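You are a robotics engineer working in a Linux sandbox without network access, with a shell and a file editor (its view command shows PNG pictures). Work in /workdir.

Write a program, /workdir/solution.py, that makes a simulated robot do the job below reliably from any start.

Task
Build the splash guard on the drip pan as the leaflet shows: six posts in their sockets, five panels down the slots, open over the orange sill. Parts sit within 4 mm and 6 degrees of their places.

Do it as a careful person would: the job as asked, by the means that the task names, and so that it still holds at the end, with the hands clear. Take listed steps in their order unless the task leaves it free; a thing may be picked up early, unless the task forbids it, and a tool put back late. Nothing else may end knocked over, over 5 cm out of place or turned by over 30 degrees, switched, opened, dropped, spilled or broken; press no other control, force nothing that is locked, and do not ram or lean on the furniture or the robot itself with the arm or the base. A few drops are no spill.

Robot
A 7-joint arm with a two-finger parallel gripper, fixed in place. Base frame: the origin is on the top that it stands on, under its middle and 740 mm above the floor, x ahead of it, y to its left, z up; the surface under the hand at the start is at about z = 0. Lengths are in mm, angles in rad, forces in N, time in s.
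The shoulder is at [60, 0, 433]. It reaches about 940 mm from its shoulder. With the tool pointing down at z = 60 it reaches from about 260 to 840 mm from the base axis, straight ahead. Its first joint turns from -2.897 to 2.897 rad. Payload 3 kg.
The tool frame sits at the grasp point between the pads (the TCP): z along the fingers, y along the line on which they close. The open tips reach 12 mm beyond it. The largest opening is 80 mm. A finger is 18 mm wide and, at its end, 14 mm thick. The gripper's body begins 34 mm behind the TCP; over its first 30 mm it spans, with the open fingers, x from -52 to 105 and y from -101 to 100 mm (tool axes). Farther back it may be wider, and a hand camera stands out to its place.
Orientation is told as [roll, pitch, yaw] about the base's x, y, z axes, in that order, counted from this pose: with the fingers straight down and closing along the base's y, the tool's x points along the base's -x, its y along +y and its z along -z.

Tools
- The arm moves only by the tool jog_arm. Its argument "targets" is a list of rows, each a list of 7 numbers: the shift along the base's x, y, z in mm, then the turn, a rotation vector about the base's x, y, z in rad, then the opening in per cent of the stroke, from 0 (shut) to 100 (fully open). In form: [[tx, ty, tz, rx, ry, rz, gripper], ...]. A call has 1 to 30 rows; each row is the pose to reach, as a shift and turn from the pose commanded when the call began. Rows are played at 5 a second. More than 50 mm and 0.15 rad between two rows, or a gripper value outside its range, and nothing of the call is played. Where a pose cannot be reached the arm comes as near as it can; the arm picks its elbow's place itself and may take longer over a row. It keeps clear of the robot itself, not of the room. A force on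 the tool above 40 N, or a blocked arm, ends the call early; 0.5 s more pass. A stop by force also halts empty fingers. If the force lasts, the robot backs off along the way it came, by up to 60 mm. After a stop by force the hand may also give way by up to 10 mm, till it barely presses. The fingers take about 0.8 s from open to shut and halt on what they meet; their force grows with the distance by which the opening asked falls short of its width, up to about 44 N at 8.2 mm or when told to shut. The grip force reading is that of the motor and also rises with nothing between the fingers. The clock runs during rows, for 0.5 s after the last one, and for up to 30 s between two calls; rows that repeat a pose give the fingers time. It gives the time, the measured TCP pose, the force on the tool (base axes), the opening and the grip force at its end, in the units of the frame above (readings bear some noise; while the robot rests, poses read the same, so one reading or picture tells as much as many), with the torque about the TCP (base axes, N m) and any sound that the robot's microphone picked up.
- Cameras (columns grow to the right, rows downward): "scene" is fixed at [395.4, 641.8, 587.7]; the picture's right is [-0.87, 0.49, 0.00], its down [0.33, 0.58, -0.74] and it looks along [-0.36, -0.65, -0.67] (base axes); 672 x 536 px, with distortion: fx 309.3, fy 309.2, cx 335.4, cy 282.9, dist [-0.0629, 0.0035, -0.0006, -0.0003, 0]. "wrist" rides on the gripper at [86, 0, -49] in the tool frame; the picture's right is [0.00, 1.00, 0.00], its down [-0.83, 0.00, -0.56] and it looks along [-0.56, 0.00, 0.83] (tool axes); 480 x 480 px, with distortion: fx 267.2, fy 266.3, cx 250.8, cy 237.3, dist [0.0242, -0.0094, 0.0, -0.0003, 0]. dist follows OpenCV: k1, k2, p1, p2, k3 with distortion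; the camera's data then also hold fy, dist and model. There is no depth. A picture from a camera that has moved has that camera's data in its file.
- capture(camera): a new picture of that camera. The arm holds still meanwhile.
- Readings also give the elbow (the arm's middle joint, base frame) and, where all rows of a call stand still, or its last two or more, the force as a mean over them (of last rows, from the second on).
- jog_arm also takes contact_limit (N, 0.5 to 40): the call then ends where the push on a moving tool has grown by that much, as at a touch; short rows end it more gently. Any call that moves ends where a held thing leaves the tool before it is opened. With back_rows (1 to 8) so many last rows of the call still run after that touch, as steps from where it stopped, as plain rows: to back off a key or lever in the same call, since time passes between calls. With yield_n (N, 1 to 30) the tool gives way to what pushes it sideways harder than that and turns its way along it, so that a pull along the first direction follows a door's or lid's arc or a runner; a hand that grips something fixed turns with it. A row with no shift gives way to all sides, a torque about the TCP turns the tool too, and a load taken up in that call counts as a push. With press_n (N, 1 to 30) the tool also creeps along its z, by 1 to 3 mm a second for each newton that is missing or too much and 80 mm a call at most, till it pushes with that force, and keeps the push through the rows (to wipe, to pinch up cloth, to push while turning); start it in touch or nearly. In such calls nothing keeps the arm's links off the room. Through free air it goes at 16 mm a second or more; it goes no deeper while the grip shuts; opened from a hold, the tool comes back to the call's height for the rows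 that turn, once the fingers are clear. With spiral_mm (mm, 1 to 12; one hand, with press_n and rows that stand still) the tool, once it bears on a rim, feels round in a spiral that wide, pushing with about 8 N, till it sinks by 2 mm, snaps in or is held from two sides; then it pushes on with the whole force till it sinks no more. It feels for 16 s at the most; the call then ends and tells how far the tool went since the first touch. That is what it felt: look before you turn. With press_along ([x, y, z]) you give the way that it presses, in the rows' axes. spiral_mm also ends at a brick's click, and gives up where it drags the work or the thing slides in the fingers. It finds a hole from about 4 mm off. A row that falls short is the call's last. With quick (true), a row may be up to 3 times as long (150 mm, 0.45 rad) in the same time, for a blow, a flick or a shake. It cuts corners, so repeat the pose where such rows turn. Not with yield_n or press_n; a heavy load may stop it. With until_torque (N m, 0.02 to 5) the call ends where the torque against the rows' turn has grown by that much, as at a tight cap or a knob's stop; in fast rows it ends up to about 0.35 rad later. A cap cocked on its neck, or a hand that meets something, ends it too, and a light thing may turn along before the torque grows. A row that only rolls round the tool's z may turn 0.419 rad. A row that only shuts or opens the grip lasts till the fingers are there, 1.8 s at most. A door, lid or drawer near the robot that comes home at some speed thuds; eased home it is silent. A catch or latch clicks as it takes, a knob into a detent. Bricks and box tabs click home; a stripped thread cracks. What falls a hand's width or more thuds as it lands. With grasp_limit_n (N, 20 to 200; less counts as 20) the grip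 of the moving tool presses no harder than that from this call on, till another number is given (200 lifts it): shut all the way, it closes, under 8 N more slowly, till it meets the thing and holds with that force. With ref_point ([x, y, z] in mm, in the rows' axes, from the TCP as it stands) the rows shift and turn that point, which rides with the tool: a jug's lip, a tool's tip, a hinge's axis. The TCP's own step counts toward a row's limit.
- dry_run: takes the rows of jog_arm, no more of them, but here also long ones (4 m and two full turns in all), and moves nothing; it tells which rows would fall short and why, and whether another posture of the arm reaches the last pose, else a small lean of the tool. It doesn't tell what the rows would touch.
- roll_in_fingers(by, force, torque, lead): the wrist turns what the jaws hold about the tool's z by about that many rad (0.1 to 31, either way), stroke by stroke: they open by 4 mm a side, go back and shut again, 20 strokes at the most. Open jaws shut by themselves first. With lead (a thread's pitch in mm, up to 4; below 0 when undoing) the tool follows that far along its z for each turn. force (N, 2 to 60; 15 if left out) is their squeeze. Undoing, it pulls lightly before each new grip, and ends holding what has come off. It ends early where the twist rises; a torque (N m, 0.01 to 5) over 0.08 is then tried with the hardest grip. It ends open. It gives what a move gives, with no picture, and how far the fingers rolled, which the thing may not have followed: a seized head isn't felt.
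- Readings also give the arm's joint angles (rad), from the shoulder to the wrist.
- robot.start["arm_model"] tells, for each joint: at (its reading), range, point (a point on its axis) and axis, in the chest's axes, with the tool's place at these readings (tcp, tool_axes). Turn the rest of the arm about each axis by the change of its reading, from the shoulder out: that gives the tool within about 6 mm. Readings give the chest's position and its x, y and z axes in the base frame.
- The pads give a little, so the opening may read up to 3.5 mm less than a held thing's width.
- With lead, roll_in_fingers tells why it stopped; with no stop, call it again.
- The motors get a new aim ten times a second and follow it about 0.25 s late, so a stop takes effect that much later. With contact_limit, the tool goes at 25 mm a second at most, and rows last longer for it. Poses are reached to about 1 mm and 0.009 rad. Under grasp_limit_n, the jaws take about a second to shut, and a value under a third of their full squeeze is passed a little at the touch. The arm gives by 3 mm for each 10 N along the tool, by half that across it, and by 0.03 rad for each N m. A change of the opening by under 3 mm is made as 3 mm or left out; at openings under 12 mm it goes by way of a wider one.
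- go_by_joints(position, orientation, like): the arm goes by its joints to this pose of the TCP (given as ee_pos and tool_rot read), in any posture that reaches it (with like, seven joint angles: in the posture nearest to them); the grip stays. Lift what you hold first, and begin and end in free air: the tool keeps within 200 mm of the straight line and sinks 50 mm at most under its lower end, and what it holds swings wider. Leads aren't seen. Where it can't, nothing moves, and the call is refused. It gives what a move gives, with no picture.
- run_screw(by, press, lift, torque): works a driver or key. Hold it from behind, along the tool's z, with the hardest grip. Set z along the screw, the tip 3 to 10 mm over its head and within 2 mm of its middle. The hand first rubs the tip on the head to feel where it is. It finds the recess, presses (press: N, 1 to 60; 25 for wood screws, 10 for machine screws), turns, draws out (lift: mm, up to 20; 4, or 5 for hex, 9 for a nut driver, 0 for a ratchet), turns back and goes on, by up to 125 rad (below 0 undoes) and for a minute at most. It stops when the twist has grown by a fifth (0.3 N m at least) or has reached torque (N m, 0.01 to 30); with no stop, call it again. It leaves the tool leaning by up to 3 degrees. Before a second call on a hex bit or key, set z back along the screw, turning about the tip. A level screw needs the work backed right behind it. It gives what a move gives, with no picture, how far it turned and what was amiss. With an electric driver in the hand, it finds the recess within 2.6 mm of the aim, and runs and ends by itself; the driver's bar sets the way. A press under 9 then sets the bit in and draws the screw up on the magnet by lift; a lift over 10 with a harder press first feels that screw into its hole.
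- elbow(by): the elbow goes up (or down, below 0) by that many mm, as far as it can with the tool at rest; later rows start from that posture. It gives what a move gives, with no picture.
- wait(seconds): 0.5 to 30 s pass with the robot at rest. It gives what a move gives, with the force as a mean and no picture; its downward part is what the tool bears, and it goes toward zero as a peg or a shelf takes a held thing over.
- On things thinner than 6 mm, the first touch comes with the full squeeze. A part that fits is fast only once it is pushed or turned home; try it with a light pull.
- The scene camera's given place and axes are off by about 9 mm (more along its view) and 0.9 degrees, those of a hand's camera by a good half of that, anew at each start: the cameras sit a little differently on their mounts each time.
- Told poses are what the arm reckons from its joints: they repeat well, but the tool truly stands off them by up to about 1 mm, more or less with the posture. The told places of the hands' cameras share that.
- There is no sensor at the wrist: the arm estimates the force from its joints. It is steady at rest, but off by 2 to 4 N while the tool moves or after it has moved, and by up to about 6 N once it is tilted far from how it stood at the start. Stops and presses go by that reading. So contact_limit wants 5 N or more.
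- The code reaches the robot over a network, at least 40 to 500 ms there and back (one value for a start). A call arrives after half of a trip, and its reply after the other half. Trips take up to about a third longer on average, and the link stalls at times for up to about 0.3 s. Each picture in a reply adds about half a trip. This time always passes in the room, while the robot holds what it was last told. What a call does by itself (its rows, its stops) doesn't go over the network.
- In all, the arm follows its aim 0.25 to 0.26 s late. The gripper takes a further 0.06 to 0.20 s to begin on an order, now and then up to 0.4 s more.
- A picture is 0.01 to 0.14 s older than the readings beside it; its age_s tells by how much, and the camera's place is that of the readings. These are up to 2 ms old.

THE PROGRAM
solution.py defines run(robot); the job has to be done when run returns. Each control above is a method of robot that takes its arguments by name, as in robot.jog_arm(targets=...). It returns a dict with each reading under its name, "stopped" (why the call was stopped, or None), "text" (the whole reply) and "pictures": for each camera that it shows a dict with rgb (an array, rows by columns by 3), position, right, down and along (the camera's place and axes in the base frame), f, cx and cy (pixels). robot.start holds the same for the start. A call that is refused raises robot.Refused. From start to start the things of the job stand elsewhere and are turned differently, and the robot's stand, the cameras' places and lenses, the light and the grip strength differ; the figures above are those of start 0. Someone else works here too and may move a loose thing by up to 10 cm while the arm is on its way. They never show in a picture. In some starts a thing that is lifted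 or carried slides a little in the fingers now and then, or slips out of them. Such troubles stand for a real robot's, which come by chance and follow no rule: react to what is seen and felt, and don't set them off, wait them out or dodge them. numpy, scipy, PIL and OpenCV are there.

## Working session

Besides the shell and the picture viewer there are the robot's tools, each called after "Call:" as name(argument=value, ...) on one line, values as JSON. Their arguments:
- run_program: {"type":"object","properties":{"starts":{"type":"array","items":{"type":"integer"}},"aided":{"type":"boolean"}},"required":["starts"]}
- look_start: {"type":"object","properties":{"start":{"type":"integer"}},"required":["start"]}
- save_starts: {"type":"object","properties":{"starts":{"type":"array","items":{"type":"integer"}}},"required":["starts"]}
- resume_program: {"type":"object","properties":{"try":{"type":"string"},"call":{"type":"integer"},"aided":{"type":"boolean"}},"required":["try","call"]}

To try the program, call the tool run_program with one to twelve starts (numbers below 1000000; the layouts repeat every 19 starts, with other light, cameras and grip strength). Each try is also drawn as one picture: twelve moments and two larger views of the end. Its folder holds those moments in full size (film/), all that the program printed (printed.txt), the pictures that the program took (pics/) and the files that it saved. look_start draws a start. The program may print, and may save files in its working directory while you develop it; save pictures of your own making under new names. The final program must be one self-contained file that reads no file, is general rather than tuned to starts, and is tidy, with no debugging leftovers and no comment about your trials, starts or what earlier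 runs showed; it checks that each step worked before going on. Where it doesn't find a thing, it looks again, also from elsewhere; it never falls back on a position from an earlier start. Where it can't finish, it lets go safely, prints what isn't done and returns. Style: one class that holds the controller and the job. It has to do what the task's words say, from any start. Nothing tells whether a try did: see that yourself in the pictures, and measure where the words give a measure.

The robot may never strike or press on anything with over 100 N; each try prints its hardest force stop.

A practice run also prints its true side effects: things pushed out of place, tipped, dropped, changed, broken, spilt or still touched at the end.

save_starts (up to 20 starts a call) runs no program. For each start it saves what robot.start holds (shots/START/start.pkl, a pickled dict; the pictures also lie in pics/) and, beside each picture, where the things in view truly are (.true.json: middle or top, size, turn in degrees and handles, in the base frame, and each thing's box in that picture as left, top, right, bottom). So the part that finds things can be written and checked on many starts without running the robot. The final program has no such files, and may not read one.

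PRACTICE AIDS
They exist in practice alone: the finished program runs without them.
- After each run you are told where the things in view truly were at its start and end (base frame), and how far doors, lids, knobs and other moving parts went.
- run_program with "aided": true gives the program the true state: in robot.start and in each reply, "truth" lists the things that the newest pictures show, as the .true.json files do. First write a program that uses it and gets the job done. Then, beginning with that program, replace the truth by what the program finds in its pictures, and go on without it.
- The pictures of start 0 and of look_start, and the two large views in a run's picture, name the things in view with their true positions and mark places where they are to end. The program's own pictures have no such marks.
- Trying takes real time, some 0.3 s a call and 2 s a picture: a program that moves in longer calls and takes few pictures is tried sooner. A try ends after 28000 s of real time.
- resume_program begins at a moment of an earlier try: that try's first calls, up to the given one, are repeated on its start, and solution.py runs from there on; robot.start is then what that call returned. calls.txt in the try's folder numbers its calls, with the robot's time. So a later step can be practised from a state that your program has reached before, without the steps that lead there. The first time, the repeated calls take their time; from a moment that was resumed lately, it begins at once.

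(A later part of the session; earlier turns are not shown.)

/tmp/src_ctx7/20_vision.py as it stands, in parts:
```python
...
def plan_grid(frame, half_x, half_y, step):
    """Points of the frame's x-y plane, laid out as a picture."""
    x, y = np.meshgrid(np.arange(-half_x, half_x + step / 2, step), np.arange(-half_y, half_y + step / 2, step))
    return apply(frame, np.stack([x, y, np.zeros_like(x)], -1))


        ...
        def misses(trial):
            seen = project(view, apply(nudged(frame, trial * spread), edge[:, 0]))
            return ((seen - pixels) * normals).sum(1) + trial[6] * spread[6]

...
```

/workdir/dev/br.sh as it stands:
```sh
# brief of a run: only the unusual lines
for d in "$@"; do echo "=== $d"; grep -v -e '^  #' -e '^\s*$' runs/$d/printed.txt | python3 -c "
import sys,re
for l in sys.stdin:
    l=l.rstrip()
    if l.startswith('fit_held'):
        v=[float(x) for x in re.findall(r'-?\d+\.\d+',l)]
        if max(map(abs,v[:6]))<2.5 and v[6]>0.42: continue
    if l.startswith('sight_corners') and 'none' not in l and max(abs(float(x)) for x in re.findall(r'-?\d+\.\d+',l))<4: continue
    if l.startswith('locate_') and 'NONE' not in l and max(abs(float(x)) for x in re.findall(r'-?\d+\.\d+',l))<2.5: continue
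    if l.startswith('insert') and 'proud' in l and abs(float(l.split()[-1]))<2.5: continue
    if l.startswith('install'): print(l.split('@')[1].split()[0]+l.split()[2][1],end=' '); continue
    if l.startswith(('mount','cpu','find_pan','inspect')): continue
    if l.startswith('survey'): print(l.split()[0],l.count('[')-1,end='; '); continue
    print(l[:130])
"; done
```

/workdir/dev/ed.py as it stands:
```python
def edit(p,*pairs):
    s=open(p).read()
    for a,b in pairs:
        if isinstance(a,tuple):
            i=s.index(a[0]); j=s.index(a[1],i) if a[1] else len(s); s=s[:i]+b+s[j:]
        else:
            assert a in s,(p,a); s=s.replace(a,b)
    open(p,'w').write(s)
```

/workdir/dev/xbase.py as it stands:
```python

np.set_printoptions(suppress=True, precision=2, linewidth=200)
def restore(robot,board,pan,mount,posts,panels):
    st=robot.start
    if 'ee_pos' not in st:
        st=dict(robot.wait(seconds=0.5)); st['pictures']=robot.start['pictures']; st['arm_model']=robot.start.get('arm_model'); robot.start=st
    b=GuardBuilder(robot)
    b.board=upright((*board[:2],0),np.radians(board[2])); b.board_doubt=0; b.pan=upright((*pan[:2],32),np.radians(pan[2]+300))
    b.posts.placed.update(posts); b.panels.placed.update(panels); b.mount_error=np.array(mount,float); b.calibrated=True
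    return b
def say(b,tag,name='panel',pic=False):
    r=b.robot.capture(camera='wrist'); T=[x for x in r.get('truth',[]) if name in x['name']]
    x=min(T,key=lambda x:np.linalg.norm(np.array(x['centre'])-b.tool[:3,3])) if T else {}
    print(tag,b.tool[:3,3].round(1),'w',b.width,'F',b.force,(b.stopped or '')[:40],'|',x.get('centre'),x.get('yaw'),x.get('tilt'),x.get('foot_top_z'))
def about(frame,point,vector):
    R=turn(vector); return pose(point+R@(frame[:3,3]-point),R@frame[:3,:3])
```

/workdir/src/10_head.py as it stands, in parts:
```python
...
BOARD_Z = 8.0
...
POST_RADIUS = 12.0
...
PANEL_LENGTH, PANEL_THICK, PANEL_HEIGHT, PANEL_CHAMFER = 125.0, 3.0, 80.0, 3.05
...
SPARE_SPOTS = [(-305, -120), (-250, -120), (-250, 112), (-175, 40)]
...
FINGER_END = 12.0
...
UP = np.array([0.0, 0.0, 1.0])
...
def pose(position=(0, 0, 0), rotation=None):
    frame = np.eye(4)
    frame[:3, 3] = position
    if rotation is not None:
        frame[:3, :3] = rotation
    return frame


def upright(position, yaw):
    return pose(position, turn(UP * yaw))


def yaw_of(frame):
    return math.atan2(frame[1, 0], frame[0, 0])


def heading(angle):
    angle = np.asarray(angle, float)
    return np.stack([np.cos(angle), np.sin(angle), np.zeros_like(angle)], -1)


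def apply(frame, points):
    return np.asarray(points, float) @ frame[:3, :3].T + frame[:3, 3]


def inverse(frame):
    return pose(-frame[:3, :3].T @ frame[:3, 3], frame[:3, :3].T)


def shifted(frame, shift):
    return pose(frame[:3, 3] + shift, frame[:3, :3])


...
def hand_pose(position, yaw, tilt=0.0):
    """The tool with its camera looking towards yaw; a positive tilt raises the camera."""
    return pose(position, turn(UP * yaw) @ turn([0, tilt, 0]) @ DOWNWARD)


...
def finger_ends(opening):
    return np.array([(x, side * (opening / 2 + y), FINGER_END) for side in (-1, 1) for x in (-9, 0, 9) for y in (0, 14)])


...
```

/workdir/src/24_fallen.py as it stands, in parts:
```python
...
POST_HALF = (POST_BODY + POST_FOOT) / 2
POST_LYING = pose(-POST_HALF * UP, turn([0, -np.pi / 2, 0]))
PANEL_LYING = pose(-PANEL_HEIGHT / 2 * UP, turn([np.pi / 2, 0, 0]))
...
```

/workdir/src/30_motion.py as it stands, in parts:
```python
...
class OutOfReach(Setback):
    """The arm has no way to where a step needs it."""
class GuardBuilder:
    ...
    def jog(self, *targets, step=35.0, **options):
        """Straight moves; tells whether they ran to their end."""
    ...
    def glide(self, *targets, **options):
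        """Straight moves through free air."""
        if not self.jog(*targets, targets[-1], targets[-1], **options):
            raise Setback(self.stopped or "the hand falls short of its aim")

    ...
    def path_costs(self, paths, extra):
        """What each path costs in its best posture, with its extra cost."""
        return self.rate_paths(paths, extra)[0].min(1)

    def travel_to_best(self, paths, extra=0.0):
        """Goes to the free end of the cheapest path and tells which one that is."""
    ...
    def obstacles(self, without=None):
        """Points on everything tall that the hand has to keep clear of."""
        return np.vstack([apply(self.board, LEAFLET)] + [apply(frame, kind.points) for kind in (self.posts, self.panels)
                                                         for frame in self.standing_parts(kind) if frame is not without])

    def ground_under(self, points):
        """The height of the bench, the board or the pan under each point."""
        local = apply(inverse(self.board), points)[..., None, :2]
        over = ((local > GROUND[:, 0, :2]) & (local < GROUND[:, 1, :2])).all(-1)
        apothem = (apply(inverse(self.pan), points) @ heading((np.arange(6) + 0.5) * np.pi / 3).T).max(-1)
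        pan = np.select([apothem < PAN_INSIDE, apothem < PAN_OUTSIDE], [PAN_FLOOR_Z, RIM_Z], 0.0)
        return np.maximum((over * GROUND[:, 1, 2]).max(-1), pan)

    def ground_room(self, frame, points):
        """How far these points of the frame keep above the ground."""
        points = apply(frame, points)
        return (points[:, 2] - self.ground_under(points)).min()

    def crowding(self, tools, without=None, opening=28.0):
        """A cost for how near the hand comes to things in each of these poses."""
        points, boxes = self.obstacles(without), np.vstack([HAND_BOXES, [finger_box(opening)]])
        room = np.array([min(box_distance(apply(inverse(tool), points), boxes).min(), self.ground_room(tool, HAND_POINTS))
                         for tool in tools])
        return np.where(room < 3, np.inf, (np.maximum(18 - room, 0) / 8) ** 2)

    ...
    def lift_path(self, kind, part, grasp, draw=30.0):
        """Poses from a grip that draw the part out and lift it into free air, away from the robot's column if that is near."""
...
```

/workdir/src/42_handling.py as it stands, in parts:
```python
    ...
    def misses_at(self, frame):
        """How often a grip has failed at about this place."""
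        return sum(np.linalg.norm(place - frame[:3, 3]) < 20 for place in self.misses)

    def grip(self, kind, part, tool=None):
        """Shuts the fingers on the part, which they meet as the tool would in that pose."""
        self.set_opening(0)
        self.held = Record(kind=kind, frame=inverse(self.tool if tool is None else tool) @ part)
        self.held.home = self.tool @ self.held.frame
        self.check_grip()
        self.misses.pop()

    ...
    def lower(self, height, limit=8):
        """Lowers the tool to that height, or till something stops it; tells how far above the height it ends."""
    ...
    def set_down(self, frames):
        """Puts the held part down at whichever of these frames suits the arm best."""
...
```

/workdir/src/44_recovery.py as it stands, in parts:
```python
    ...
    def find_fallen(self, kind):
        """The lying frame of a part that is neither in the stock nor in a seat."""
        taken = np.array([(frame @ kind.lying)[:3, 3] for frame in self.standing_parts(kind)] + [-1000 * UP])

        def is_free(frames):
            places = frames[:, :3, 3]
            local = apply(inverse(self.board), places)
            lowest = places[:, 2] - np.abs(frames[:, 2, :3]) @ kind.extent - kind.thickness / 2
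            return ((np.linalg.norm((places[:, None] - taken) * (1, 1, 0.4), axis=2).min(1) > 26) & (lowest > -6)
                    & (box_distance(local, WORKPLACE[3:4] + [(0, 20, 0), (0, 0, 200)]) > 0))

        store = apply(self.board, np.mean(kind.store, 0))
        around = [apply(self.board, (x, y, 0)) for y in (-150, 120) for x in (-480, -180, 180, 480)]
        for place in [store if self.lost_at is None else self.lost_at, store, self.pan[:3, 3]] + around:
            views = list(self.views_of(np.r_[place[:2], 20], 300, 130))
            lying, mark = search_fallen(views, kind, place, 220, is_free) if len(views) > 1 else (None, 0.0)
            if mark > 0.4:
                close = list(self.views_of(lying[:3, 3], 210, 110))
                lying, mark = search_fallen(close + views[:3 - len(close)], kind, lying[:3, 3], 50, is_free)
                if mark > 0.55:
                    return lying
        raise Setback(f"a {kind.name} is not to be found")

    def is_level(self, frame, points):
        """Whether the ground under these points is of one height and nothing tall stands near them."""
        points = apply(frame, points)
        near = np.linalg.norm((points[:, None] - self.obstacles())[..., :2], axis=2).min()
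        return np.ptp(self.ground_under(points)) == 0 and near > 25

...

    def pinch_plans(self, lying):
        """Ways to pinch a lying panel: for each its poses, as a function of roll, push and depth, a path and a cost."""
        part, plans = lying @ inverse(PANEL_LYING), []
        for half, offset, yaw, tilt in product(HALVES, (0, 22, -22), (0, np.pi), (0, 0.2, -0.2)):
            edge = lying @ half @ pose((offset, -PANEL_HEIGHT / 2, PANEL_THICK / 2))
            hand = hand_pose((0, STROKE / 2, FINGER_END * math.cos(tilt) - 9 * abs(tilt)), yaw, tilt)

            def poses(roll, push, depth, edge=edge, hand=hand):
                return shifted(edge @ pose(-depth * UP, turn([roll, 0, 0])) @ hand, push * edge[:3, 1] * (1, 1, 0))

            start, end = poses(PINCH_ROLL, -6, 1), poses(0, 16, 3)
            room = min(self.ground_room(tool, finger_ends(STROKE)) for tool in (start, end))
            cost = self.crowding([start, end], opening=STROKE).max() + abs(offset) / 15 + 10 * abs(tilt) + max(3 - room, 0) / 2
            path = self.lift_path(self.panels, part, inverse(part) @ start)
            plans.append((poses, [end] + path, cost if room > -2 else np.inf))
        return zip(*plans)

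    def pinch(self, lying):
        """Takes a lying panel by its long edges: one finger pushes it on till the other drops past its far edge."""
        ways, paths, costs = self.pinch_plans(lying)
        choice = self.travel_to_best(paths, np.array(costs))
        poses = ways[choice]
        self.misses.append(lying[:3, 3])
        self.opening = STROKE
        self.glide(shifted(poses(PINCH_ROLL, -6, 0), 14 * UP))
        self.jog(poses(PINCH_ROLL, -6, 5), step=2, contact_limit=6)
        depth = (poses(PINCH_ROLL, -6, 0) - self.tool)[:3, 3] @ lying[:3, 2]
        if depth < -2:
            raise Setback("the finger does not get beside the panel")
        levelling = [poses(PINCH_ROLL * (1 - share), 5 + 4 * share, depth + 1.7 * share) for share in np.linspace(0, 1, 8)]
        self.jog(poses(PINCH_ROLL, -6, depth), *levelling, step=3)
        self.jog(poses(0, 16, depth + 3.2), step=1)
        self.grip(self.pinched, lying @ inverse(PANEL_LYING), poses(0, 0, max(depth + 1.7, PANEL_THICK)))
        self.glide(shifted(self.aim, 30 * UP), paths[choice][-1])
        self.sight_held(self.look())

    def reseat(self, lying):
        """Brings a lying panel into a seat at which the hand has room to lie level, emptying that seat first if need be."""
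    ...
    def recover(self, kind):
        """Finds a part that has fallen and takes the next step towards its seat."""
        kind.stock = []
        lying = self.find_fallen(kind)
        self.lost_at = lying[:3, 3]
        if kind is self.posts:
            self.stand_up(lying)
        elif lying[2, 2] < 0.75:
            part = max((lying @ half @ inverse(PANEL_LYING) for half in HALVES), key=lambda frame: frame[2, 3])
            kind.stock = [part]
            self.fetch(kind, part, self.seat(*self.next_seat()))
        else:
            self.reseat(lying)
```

```bash
cd /workdir && python3 - <<'E'
exec(open('/workdir/dev/ed.py').read())
edit('/workdir/src/44_recovery.py',
(('    def is_level(','    def pinch_plans('),'''    def room_round(self, points):
        """How far the points keep from everything tall, as seen from above."""
        return np.linalg.norm((points[:, None] - self.obstacles())[..., :2], axis=2).min()

    def spare_spots(self, half_x, half_y):
        """Frames on the board beside the holder, turned every way, that have so much level and free ground round them."""
        spots = [self.board @ upright((x, y, BOARD_Z), yaw) for x, y in SPARE_SPOTS for yaw in np.arange(12) * np.pi / 6]
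        areas = [plan_grid(spot, half_x, half_y, 10).reshape(-1, 3) for spot in spots]
        return [spot for spot, area in zip(spots, areas) if (self.ground_under(area) == BOARD_Z).all() and self.room_round(area) > 25]

    def stand_up(self, lying):
        """Stands a lying post on its foot beside the holder. If it lies aslant or ill for that, it is laid there first."""
        kind, opening = self.posts, 36.0
        ground = self.ground_under(apply(lying, [(-30, 0, 0), (45, 0, 0)]))
        is_flat = abs(lying[2, 0]) < 0.07 and ground[0] == ground[1] and abs(lying[2, 3] - POST_RADIUS - ground[0]) < 5
        if is_flat:
            lying = upright(np.r_[lying[:2, 3], ground[0] + POST_RADIUS], yaw_of(lying))
        part = lying @ inverse(POST_LYING)
        styles = list(product((37, 20, 0, -20), [(np.pi, -0.31), (np.pi, -0.14), (0, 0.66), (np.pi, 0), (0, 0), (0, 0.35),
                                                 (0, -0.31), (np.pi, 0.35), (np.pi, 0.55)]))
        grasps = [POST_LYING @ hand_pose((offset, 0, 3 + 5 * abs(tilt)), yaw, tilt) for offset, (yaw, tilt) in styles]
        paths = [self.lift_path(kind, part, grasp) for grasp in grasps]
        costs = self.crowding([path[0] for path in paths], opening=opening) + [abs(offset - 20) / 40 for offset, _ in styles]
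        costs[[self.ground_room(path[0], finger_ends(opening)) < 0 for path in paths]] = np.inf
        standing = [spot @ pose(2 * POST_HALF * UP) for spot in self.spare_spots(20, 20)]
        onward = np.full(len(grasps), np.inf)
        for k in np.flatnonzero(np.isfinite(self.path_costs(paths, costs))):
            if is_flat and standing and grasps[k][2, 2] < 0.01 and np.isfinite(onward).sum() < 3:
                ends = [self.lift_path(kind, frame, grasps[k]) for frame in standing]
                onward[k] = self.path_costs(ends, self.crowding([end[0] for end in ends])).min()
        self.misses.append(lying[:3, 3])
        choice = self.travel_to_best(paths, costs + np.minimum(onward, 100))
        self.opening = opening
        self.glide(paths[choice][1])
        self.lower(paths[choice][0][2, 3])
        self.grip(kind, part)
        self.glide(paths[choice][1], paths[choice][-1])
        self.set_down(standing if np.isfinite(onward[choice]) else
                      [spot @ pose(POST_RADIUS * UP) @ inverse(POST_LYING) for spot in self.spare_spots(60, 25)])
        kind.stock = None

'''),
('''        return zip(*plans)
''','''        ways, paths, costs = zip(*plans)
        return ways, paths, np.array(costs)

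    def can_pinch(self, lying):
        return self.misses_at(lying) < 2 and self.path_costs(*self.pinch_plans(lying)[1:]).min() < 25

    def better_place(self, lying):
        """The shortest shift that slides a lying panel to where it rests flat and can be pinched."""
        face = plan_grid(pose(), 60, 40, 10).reshape(-1, 3)
        points, ways = apply(lying, face), heading(yaw_of(self.board) + np.arange(16) * np.pi / 8)
        room = min(self.room_round(points[::2]) - 1, 15)
        for distance, way in product((30, 60, 90, 130, 180), ways):
            trail = np.vstack([points + share * distance * way for share in np.linspace(0.2, 1, 9)])
            if (self.ground_under(trail) > np.maximum(trail[:, 2] + 2, np.tile(self.ground_under(points), 9))).any():
                continue
            ground = self.ground_under(points + distance * way)
            borne = face[ground == ground.max()]
            flat = upright(np.r_[(lying[:3, 3] + distance * way)[:2], ground.max() + PANEL_THICK / 2], yaw_of(lying))
            if (borne @ ways.T).max(0).min() > 12 and self.room_round(trail[::2]) > room and self.can_pinch(flat):
                return distance * way
        raise OutOfReach("the fallen panel cannot be taken")

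    def drag(self, lying, shift):
        """Slides a lying panel along under the shut fingertips."""
        part = lying @ inverse(PANEL_LYING)
        styles = list(product((0.0, 0.35, 0.7), np.arange(12) * np.pi / 6))
        tools = [hand_pose(lying[:3, 3] + UP * (FINGER_END + 2), yaw, tilt) for tilt, yaw in styles]
        paths = [[shifted(tool, shift)] + self.lift_path(self.panels, part, inverse(part) @ tool) for tool in tools]
        costs = [self.crowding(path[:2], opening=0).max() + 6 * tilt for path, (tilt, _) in zip(paths, styles)]
        path = paths[self.travel_to_best(paths, costs)]
        self.opening = 0.0
        self.glide(path[2])
        self.lower(path[1][2, 3] - 12, 6)
        self.jog(shifted(self.aim, shift), step=8, press_n=6, press_along=[0, 0, -1])
        self.lost_at = self.tool[:3, 3]
        self.glide(shifted(self.aim, 30 * UP), shifted(path[-1], shift))
'''),
('self.travel_to_best(paths, np.array(costs))','self.travel_to_best(paths, costs)'),
('''        else:
            self.reseat(lying)
''','''        elif self.can_pinch(lying):
            self.reseat(lying)
        else:
            self.drag(lying, self.better_place(lying))
'''),
("if mark > 0.55:","if mark > 0.6:"))
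E
python3 dev/mk.py 27 34 238
```

```text
DROPS=[]
STOP=99
RESUME=((529.0, 83.0, -135.0),(486.0, 167.0, 123.0),[1.4895, -1.0867, -1.3102, -0.0108, -0.0066, 0.0003],[4, 5, 3, 0, 2, 1],[4, 3, 2, 0])
```

Call:
resume_program(try="027_start34", call=238, aided=true)

```text
start 34: the program ran to its end; ended at 455 s after 36 calls; force stops 0; side effects: none; picture: runs/032_start34/film.png
truly, at the start (base frame, mm): hexagonal drip pan middle [486.0, 165.0, 27.0], turned 123.0 degrees; slotted corner post middle [755.0, 380.0, 60.0], turned -135.0 degrees; slotted corner post middle [709.0, 335.0, 60.0], turned -110.0 degrees; slotted corner post middle [663.0, 289.0, 60.0], turned -85.0 degrees; slotted corner post middle [819.0, 317.0, 60.0], turned -60.0 degrees; slotted corner post middle [773.0, 271.0, 60.0], turned -35.0 degrees; slotted corner post middle [727.0, 225.0, 60.0], turned -10.0 degrees; guard panel middle [246.0, -58.0, 48.0], turned -135.0 degrees; guard panel middle [280.0, -92.0, 48.0], turned -135.0 degrees; guard panel middle [314.0, -126.0, 48.0], turned -135.0 degrees; guard panel middle [348.0, -160.0, 48.0], turned -135.0 degrees; guard panel middle [382.0, -194.0, 48.0], turned -135.0 degrees; splash guard leaflet middle [718.0, -106.0, 133.0], turned -135.0 degrees; splash guard kit board middle [529.0, 83.0, 14.0], turned -135.0 degrees
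truly, at the end (base frame, mm): hexagonal drip pan middle [486.0, 167.0, 27.0], turned 123.0 degrees; slotted corner post middle [352.0, 161.0, 66.0], turned 63.0 degrees; slotted corner post middle [425.0, 47.0, 66.0], turned -117.0 degrees; slotted corner post middle [560.0, 54.0, 66.0], turned -177.0 degrees; slotted corner post middle [413.0, 281.0, 66.0], turned -117.0 degrees; slotted corner post middle [548.0, 288.0, 66.0], turned -57.0 degrees; slotted corner post middle [621.0, 174.0, 66.0], turned 3.0 degrees; guard panel middle [382.0, 221.0, 72.0], turned -117.0 degrees; guard panel middle [481.0, 285.0, 72.0], turned 3.0 degrees; guard panel middle [388.0, 105.0, 72.0], turned -57.0 degrees; guard panel middle [492.0, 51.0, 72.0], turned 3.0 degrees; guard panel middle [590.0, 114.0, 72.0], turned -117.0 degrees; splash guard kit board middle [529.0, 83.0, 14.0], turned -135.0 degrees; splash guard leaflet middle [718.0, -106.0, 133.0], turned -135.0 degrees
```

```bash
cd /workdir && sh dev/br.sh 032_start34 | head -30; python3 dev/mk.py 19 21 248
```

```text
=== 032_start34
survey_rack@5 0; search_fallen@11 n=3 ([374.0, -44.6, 62.6], [-89.4, -9.8, -132.6]) mark 0.62 truth ([374.0, -44.0, 59.0], 12, -131.0)
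search_fallen@17 n=3 ([375.3, -44.1, 64.0], [-89.9, -12.6, -131.0]) mark 0.78 truth ([374.0, -44.0, 59.0], 12, -131.0)
fit_held@25 top [0.9, -0.2, 3.8] low [-1.0, 0.2, 3.8] share 0.71 tilt 0 x -1
34a The splash guard is built.
DROPS=[]
STOP=99
RESUME=((388.0, -58.0, -135.0),(362.0, -56.0, -59.0),[-3.0356, -6.0278, -1.5967, -0.0059, 0.003, 0.0053],[1, 2, 0, 3, 5, 4],[1, 0, 2, 3])
```

Call:
resume_program(try="019_start21", call=248, aided=true)

```text
start 21: the program ran to its end; ended at 1215 s after 612 calls; force stops 0; side effects: none; picture: runs/033_start21/film.png
truly, at the start (base frame, mm): hexagonal drip pan middle [361.0, -56.0, 27.0], turned -59.0 degrees; slotted corner post middle [614.0, 239.0, 60.0], turned -135.0 degrees; slotted corner post middle [568.0, 193.0, 60.0], turned -110.0 degrees; slotted corner post middle [522.0, 147.0, 60.0], turned -85.0 degrees; slotted corner post middle [677.0, 175.0, 60.0], turned -60.0 degrees; slotted corner post middle [631.0, 129.0, 60.0], turned -35.0 degrees; slotted corner post middle [585.0, 83.0, 60.0], turned -10.0 degrees; guard panel middle [105.0, -199.0, 48.0], turned -135.0 degrees; guard panel middle [139.0, -233.0, 48.0], turned -135.0 degrees; guard panel middle [173.0, -267.0, 48.0], turned -135.0 degrees; guard panel middle [206.0, -301.0, 48.0], turned -135.0 degrees; guard panel middle [240.0, -335.0, 48.0], turned -135.0 degrees; splash guard leaflet middle [577.0, -247.0, 133.0], turned -135.0 degrees; splash guard kit board middle [387.0, -58.0, 14.0], turned -135.0 degrees
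truly, at the end (base frame, mm): hexagonal drip pan middle [362.0, -56.0, 27.0], turned -59.0 degrees; slotted corner post middle [227.0, -58.0, 66.0], turned -179.0 degrees; slotted corner post middle [297.0, -174.0, 66.0], turned -119.0 degrees; slotted corner post middle [432.0, -172.0, 66.0], turned -179.0 degrees; slotted corner post middle [294.0, 60.0, 66.0], turned -119.0 degrees; slotted corner post middle [428.0, 62.0, 66.0], turned -59.0 degrees; slotted corner post middle [498.0, -54.0, 66.0], turned 1.0 degrees; guard panel middle [129.0, -269.0, 28.0], turned -115.0 degrees; guard panel middle [362.0, 61.0, 72.0], turned -179.0 degrees; guard panel middle [464.0, 3.0, 72.0], turned -60.0 degrees; guard panel middle [366.0, -173.0, 72.0], turned -179.0 degrees; guard panel middle [464.0, -114.0, 72.0], turned -119.0 degrees; splash guard kit board middle [388.0, -58.0, 14.0], turned -135.0 degrees
```

```bash
cd /workdir && sh dev/br.sh 033_start21 | head -30
```

```text
=== 033_start21
survey_rack@9 0; search_fallen@15 n=3 ([129.4, -268.6, 30.3], [6.7, 13.8, 64.9]) mark 1.00 truth ([129.0, -269.0, 28.0], 85, -115.0)
search_fallen@30 n=3 ([128.6, -268.8, 29.9], [-4.5, -14.4, -115.3]) mark 1.00 truth ([129.0, -269.0, 28.0], 85, -115.0)
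Setback: no seat leaves room for a level hand.
survey_rack@38 0; search_fallen@46 n=3 ([128.8, -269.4, 30.2], [-4.2, -13.1, -115.2]) mark 1.00 truth ([129.0, -269.0, 28.0], 85, -115.0)
search_fallen@67 n=3 ([128.5, -268.4, 30.0], [4.1, 14.4, 64.6]) mark 1.00 truth ([129.0, -269.0, 28.0], 85, -115.0)
Setback: no seat leaves room for a level hand.
survey_rack@74 0; search_fallen@84 n=3 ([129.3, -269.6, 30.7], [-6.2, -13.3, -115.4]) mark 1.00 truth ([129.0, -269.0, 28.0], 85, -115.0)
search_fallen@102 n=3 ([128.6, -268.7, 30.3], [4.6, 14.2, 64.7]) mark 1.00 truth ([129.0, -269.0, 28.0], 85, -115.0)
Setback: no seat leaves room for a level hand.
survey_rack@110 0; search_fallen@119 n=3 ([128.9, -269.5, 30.5], [4.7, 13.1, 64.9]) mark 1.00 truth ([129.0, -269.0, 28.0], 85, -115.0)
search_fallen@140 n=3 ([128.9, -268.7, 30.0], [-4.4, -14.2, -115.4]) mark 1.00 truth ([129.0, -269.0, 28.0], 85, -115.0)
Setback: no seat leaves room for a level hand.
survey_rack@147 0; search_fallen@156 n=3 ([129.2, -268.9, 29.0], [3.9, 13.1, 64.9]) mark 1.00 truth ([129.0, -269.0, 28.0], 85, -115.0)
search_fallen@177 n=3 ([128.7, -268.6, 30.1], [-4.8, -14.2, -115.2]) mark 1.00 truth ([129.0, -269.0, 28.0], 85, -115.0)
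Setback: no seat leaves room for a level hand.
survey_rack@184 0; search_fallen@193 n=3 ([129.1, -269.1, 29.5], [4.3, 13.6, 65.0]) mark 1.00 truth ([129.0, -269.0, 28.0], 85, -115.0)
search_fallen@214 n=3 ([128.6, -268.6, 29.8], [4.6, 14.2, 64.9]) mark 1.00 truth ([129.0, -269.0, 28.0], 85, -115.0)
Setback: no seat leaves room for a level hand.
survey_rack@221 0; search_fallen@230 n=3 ([129.1, -269.2, 29.4], [-4.4, -13.3, -115.0]) mark 1.00 truth ([129.0, -269.0, 28.0], 85, -115.0)
search_fallen@251 n=3 ([128.7, -268.7, 30.2], [-4.8, -14.2, -115.2]) mark 1.00 truth ([129.0, -269.0, 28.0], 85, -115.0)
Setback: no seat leaves room for a level hand.
survey_rack@258 0; search_fallen@266 n=3 ([128.9, -269.1, 29.7], [-4.1, -13.1, -115.1]) mark 1.00 truth ([129.0, -269.0, 28.0], 85, -115.0)
search_fallen@287 n=3 ([128.7, -268.6, 30.1], [4.6, 14.3, 64.7]) mark 1.00 truth ([129.0, -269.0, 28.0], 85, -115.0)
Setback: no seat leaves room for a level hand.
Not done: not in place: panel 5.
```

```bash
cd /workdir && wc -l src/*.py
```

```text
  211 src/10_head.py
  344 src/20_vision.py
   39 src/22_panel.py
   73 src/23_held.py
   73 src/24_fallen.py
   78 src/25_kinds.py
  361 src/30_motion.py
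   68 src/40_job.py
  156 src/42_handling.py
  175 src/44_recovery.py
   97 src/48_work.py
 1675 total
```

```bash
cd /workdir && cat src/10_head.py src/25_kinds.py
```

```text
"""Builds the splash guard: six posts into the pan's sockets, then five panels down their slots."""
import math
from itertools import product
from types import SimpleNamespace as Record

import cv2
import numpy as np
from scipy import ndimage
from scipy.optimize import least_squares
from scipy.spatial.transform import Rotation

# The kit (mm).
BOARD_Z = 8.0
RIM_Z = 32.0
PAN_FLOOR_Z, PAN_INSIDE, PAN_OUTSIDE = 12.0, 100.0, 134.0
SOCKET_CIRCLE = 135.0
DISC_RADIUS = 13.3
POST_RADIUS = 12.0
POST_BODY = 85.0
POST_FOOT = 17.0
NOTCH_HALF = 3.8
CORE_RADIUS = 2.1
PANEL_LENGTH, PANEL_THICK, PANEL_HEIGHT, PANEL_CHAMFER = 125.0, 3.0, 80.0, 3.05
HOLDER_TOP_Z = 111.0
RACK_TOP_Z = 88.0

# The workplace, in the frame of the kit's board: x from the holder to the rack, y to the wall.
HOLDER_AT = np.array([-305.0, -5.0, 0.0])
HOLDER_GRID = np.array([(x, y) for x in (-65.0, 0.0, 65.0) for y in (-45.0, 45.0)])
PAN_AT = np.array([0.0, -70.0, RIM_Z])
RACK_AT = np.array([300.0, -4.0, 0.0])
WORKPLACE = np.array([[(-2000, 12, 648), (2000, 2000, 2000)],      # the shelf
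                      [(-2000, 368, -200), (2000, 2000, 2000)],    # the wall
                      [(-2000, -2000, -200), (2000, 2000, 28)],    # the bench with the board
                      [(-225, 171, 0), (225, 330, 90)],            # the leaflet, in three steps
                      [(-225, 217, 0), (225, 330, 177)],
                      [(-225, 264, 0), (225, 330, 265)]], float)
GROUND = np.array([[(-440, -160, 0), (440, 160, BOARD_Z)],         # the board
                   [(-400, -80, 0), (-210, 70, 26)],               # the holder
                   [(247, -120, 0), (263, 112, 28)],               # the rails of the rack
                   [(337, -120, 0), (353, 112, 28)]], float)
SPARE_SPOTS = [(-305, -120), (-250, -120), (-250, 112), (-175, 40)]
GUARD_BOX = np.array([(-150, -150, -RIM_Z), (150, 150, POST_BODY)])
LEAFLET = np.array([(x, 171 + 140 * t, 265 * t) for x in np.linspace(-225, 225, 31) for t in np.linspace(0, 1, 21)])

# The hand's body in the tool frame, as boxes (lower and upper corner) and as points on their edges.
HAND_BOXES = np.array([[(-32, -102, -110), (32, 102, -34)],
                       [(-52, -35, -110), (105, 35, -34)],
                       [(-48, -48, -290), (48, 48, -110)]], float)
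HAND_POINTS = np.array([low + (high - low) * np.roll((share, a, b), axis) for low, high in HAND_BOXES
                        for axis in range(3) for a in (0, 1) for b in (0, 1) for share in np.linspace(0, 1, 13)])
CAMERA_AT = np.array([86.0, 0.0, -49.0])
STROKE = 80.0
FINGER_TIP = 10.3
FINGER_END = 12.0

OVERSHOOT = 2.5     # a part is aimed this far below its seat
SEATED = 2.5        # and counts as home if it stands no prouder than this
PATIENCE = 8        # steps in a row that may pass without a further part in place
PINCH_ROLL = 0.122  # the hand's roll while one finger pushes a lying panel and the other rides over it

UP = np.array([0.0, 0.0, 1.0])
DOWNWARD = np.diag([-1.0, 1.0, -1.0])


# ---------------------------------------------------------------- poses

def turn(vector):
    return Rotation.from_rotvec(vector).as_matrix()


def turn_vector(matrix):
    return Rotation.from_matrix(matrix).as_rotvec()


def turn_between(a, b):
    """Rotation vectors that turn the directions a onto the directions b."""
    normal = np.cross(a, b)
    sine = np.linalg.norm(normal, axis=-1, keepdims=True)
    return normal / (sine + 1e-9) * np.arctan2(sine, (a * b).sum(-1, keepdims=True))


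def pose(position=(0, 0, 0), rotation=None):
    frame = np.eye(4)
    frame[:3, 3] = position
    if rotation is not None:
        frame[:3, :3] = rotation
    return frame


def upright(position, yaw):
    return pose(position, turn(UP * yaw))


def yaw_of(frame):
    return math.atan2(frame[1, 0], frame[0, 0])


def heading(angle):
    angle = np.asarray(angle, float)
    return np.stack([np.cos(angle), np.sin(angle), np.zeros_like(angle)], -1)


def apply(frame, points):
    return np.asarray(points, float) @ frame[:3, :3].T + frame[:3, 3]


def inverse(frame):
    return pose(-frame[:3, :3].T @ frame[:3, 3], frame[:3, :3].T)


def shifted(frame, shift):
    return pose(frame[:3, 3] + shift, frame[:3, :3])


def nudged(frame, change):
    """The frame after a shift and a turn in its own axes."""
    return frame @ pose(change[:3], turn(change[3:6]))


def gap(a, b):
    """Distance and angle between two frames."""
    return np.linalg.norm(a[:3, 3] - b[:3, 3]), np.linalg.norm(turn_vector(a[:3, :3] @ b[:3, :3].T))


def hand_pose(position, yaw, tilt=0.0):
    """The tool with its camera looking towards yaw; a positive tilt raises the camera."""
    return pose(position, turn(UP * yaw) @ turn([0, tilt, 0]) @ DOWNWARD)


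def finger_box(opening):
    return np.array([(-9, -opening / 2 - 14, -34), (9, opening / 2 + 14, FINGER_END)])


def finger_ends(opening):
    return np.array([(x, side * (opening / 2 + y), FINGER_END) for side in (-1, 1) for x in (-9, 0, 9) for y in (0, 14)])


def box_distance(points, boxes):
    """Distance from each point to the nearest of the boxes; negative inside."""
    outside = np.maximum(boxes[:, 0] - points[..., None, :], points[..., None, :] - boxes[:, 1])
    return (np.linalg.norm(np.maximum(outside, 0), axis=-1) + np.minimum(outside.max(-1), 0)).min(-1)


# ---------------------------------------------------------------- kinematics

def arm_chain(start):
    model = start["arm_model"]
    chest = pose(start["chest position"], np.array(start["chest axes"], float).T)
    axes = np.array(model["axis"]) @ chest[:3, :3].T
    low, high = np.array(model["range"]).T
    tool = pose(model["tcp"], Rotation.from_matrix(np.array(model["tool_axes"]).T).as_matrix())
    return Record(at=np.array(model["at"]), low=low, high=high, points=apply(chest, model["point"]),
                  axes=axes / np.linalg.norm(axes, axis=1, keepdims=True), tool=chest @ tool)


def forward(chain, joints):
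    """Tool frames, joint places and joint axes for rows of joint angles."""
    count = len(joints)
    rotation, shift = np.tile(np.eye(3), (count, 1, 1)), np.zeros((count, 3))
    places, axes = np.empty((count, 7, 3)), np.empty((count, 7, 3))
    for j in range(7):
        places[:, j] = rotation @ chain.points[j] + shift
        axes[:, j] = rotation @ chain.axes[j]
        rotation = rotation @ turn(np.outer(joints[:, j] - chain.at[j], chain.axes[j]))
        shift = places[:, j] - rotation @ chain.points[j]
    tools = np.tile(np.eye(4), (count, 1, 1))
    tools[:, :3, :3] = rotation @ chain.tool[:3, :3]
    tools[:, :3, 3] = rotation @ chain.tool[:3, 3] + shift
    return tools, places, axes


def solve_joints(chain, targets, joints, rounds):
    """Joint angles that reach the targets by least joint motion, and what they miss them by (mm)."""
    lever = 300.0
    for _ in range(rounds):
        tools, places, axes = forward(chain, joints)
        error = np.c_[(targets[..., :3, 3] - tools[:, :3, 3]) / lever,
                      turn_vector(targets[..., :3, :3] @ tools[:, :3, :3].transpose(0, 2, 1))]
        jacobian = np.concatenate([np.cross(axes, tools[:, None, :3, 3] - places) / lever, axes], 2)
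        normal = jacobian.transpose(0, 2, 1) @ jacobian + 1e-3 * np.eye(6)
        step = (jacobian @ np.linalg.solve(normal, error[..., None]))[..., 0]
        step *= np.minimum(1, 0.4 / (np.abs(step).max(1, keepdims=True) + 1e-9))
        joints = np.clip(joints + step, chain.low, chain.high)
    return joints, np.linalg.norm(error, axis=1) * lever


def seed_joints(chain, target):
    """A spread of postures from which to search for the target: elbow up or aside, wrist inside or outside."""
    offset = target[:3, 3] - chain.points[0]
    bearing = math.atan2(offset[1], offset[0])
    seeds = np.array([(bearing + swing, lean, -swing, bend, twist, nod, 0.0) for swing in np.linspace(-1.5, 1.5, 9)
                      for lean, bend, twist, nod in ((0.4, 2.2, 0.0, 0.9), (0.8, 2.2, 0.9 * swing, 0.9),
                                                     (0.2, 2.7, 2.4, -0.2), (0.2, 2.7, -2.4, -0.2))])
    wanted = target[:3, 0] @ forward(chain, seeds)[0][:, :3, :3]
    middle = (chain.low[6] + chain.high[6]) / 2
    seeds[:, 6] = (np.arctan2(wanted[:, 1], wanted[:, 0]) - middle + np.pi) % (2 * np.pi) + middle - np.pi
    scatter = np.random.default_rng(0).normal(0, (0.5, 0.4, 0.5, 0.3, 1.2, 0.4, 0.8), (3, *seeds.shape))
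    return np.clip(np.vstack([seeds, *(seeds + scatter)]), chain.low, chain.high)


def arm_spheres(places, axes):
    """Centres and radii of spheres that cover the elbow, the forearm and the wrist."""
    elbow, wrist, flange = places[:, 3], places[:, 4], places[:, 6]
    along = axes[:, 4]
    top = wrist + along * ((elbow - wrist) * along).sum(1, keepdims=True)
    centres = [elbow + 60 * axes[:, 3], elbow - 60 * axes[:, 3], places[:, 2], top, top + 60 * along,
               top + 130 * along, top + 200 * along, top + 280 * along, wrist, flange - 130 * axes[:, 6]]
    return np.stack(centres, 1), np.array([62, 62, 65, 62, 64, 64, 80, 105, 115, 60.0])


def locate_disc(view, frame, half):
    """The frame of the empty socket that shows within half of the given one, or None."""
    grid = plan_grid(frame, half + 16, half + 16, 1.0)
    for spot in peaks(disc_scores(view, grid, 1.0)[16:-16, 16:-16], 1, 0.35, 1):
        disc, borne = fit_edges(view, view.gray, disc_samples([0]) - outline(SOCKET_PLACES[0], 0, 0),
                                pose(grid[16:-16, 16:-16][spot], frame[:3, :3]), (2, 2, 0.01, 1e-4, 1e-4, 1e-4), (2.5, 1.5), 3)
        if borne.mean() > 0.7:
            return disc
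    return None


def locate_post(view, frame, half):
    """The frame of the post whose top shows within half of the given one, or None."""
    for top, _ in spot_post_tops(view, frame[:3, 3], half, 1):
        top, share = fit_post_top(view, top)
        if share > 0.5:
            return min((top @ third for third in THIRDS), key=lambda turned: gap(turned, frame)[1])
    return None


def locate_panel(view, frame, half):
    """The frame of the panel whose top edge shows within half of the given one's line, or None."""
    for top, mark in spot_panel_tops(view, frame, 1, half, 1):
        top, share = fit_panel_top(view, top)
        if share > 0.5 and mark > 0.5:
            return shifted(top, top[:3, 0] * ((frame[:3, 3] - top[:3, 3]) @ top[:3, 0]))
    return None


# ---------------------------------------------------------------- the kinds of part
# turns: the part's symmetries. grasps: tool frames in the part's frame. points, corners: its upper body and its ends.
# entry: how deep it goes into its seat. drops: from how high it may be let go. hover, step_back, step_aside: from
# where the seat is sighted. slack: how it may slide in the fingers. store: the box round its full stock.
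# stock: the frames of the parts that stand ready, or None till they are looked for. placed: the filled seats.

def post_kind():
    styles = [(yaw, tilt) for tilt in np.radians([0, 12, -12, 22, -22, 32, 42]) for yaw in (np.pi / 3, 0.0)]
    ring = POST_RADIUS * heading(np.arange(8) * np.pi / 4)
    return Record(name="post", turns=THIRDS, thickness=2 * POST_RADIUS, opening=44.0, entry=POST_FOOT,
                  seats=[socket @ pose(UP * POST_BODY) for socket in SOCKETS],
                  grasps=[third @ hand_pose(-12 * UP, yaw, tilt) for yaw, tilt in styles for third in THIRDS],
                  grasp_costs=np.repeat([6 * abs(tilt) + 2 * (tilt < 0) + 0.5 * (yaw == 0) for yaw, tilt in styles], 3),
                  points=np.vstack([ring - depth * UP for depth in (0, 20, 40, 60, 80)]),
                  corners=np.array([0 * UP, -2 * POST_HALF * UP]),
                  drops=(0.0,), hover=62.0, step_back=30.0, step_aside=0.0,
                  dithers=[(0, 0), (0, 0), (1.5, 0), (-0.8, 1.3), (-0.8, -1.3)], press_at=(0, 0),
                  locate=locate_post, silhouette=post_silhouette, contrast=0.5, slack=(4, 0.5, 4, 0.004, 0.07, 0.003),
                  lying=POST_LYING, is_round=True, extent=(45, 0, 0), rim=POST_RIM, channel="is_blue", rim_contrast=0.6,
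                  store=[(-382, -62, 0), (-228, 52, HOLDER_TOP_Z)], stock=None, placed=set())


def panel_kind():
    styles = [(0, 0), (12, 0), (-18, 0), (34, 0), (-34, 0), (18, 15), (34, 15), (18, 30), (34, 30), (34, 42),
              (52, 32), (52, 44), (59, 45), (54, 55)]
    middles = (SOCKET_PLACES[:-1] + SOCKET_PLACES[1:]) / 2
    return Record(name="panel", turns=HALVES, thickness=PANEL_THICK, opening=26.0, entry=POST_BODY,
                  seats=[upright(middle + UP * PANEL_HEIGHT, (k + 2) * np.pi / 3) for k, middle in enumerate(middles)],
                  grasps=[half @ hand_pose((offset, 0, -6 if offset > 55 else -9), 0.0, math.radians(tilt))
                          for offset, tilt in styles for half in HALVES],
                  grasp_costs=np.repeat([abs(offset) / 12 + tilt / 10 for offset, tilt in styles], 2),
                  points=np.array([(x, 0, -z) for x in np.linspace(-0.5, 0.5, 11) * PANEL_LENGTH for z in (0, 20, 40, 60)]),
                  corners=np.array([(end * PANEL_LENGTH / 2, 0, -z) for end in (-1, 1) for z in (0, PANEL_HEIGHT)]),
                  drops=(0.0, 10.0, 20.0, 30.0), hover=107.0, step_back=0.0, step_aside=40.0,
                  dithers=[(0, 0), (0, 0), (2, 0), (-2, 0), (0, 2), (0, -2), (4, 0), (-4, 0)], press_at=(0, 35, -35, 0),
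                  locate=locate_panel, silhouette=panel_silhouette, contrast=0.15, slack=(4, 0.5, 4, 0.004, 0.07, 0.003),
                  lying=PANEL_LYING, is_round=False, extent=(PANEL_LENGTH / 2, PANEL_HEIGHT / 2, 0), rim=PANEL_RIM,
                  channel="pale", rim_contrast=0.12,
                  store=[(237, -120, 0), (363, 112, RACK_TOP_Z)], stock=None, placed=set())


def pinched_kind(panels):
    """A panel that is held across its long edges, with the fingers pointing at its face."""
    upside_down = pose(-PANEL_HEIGHT * UP, turn([np.pi, 0, 0]))
    return Record(**{**vars(panels), "turns": HALVES + [half @ upside_down for half in HALVES],
                     "thickness": PANEL_HEIGHT - 1, "drops": (44.0, 52.0, 60.0, 68.0), "step_aside": 0.0,
                     "silhouette": face_silhouette, "slack": (4, 0.5, 2, 0.03, 0.06, 0.01)})
```

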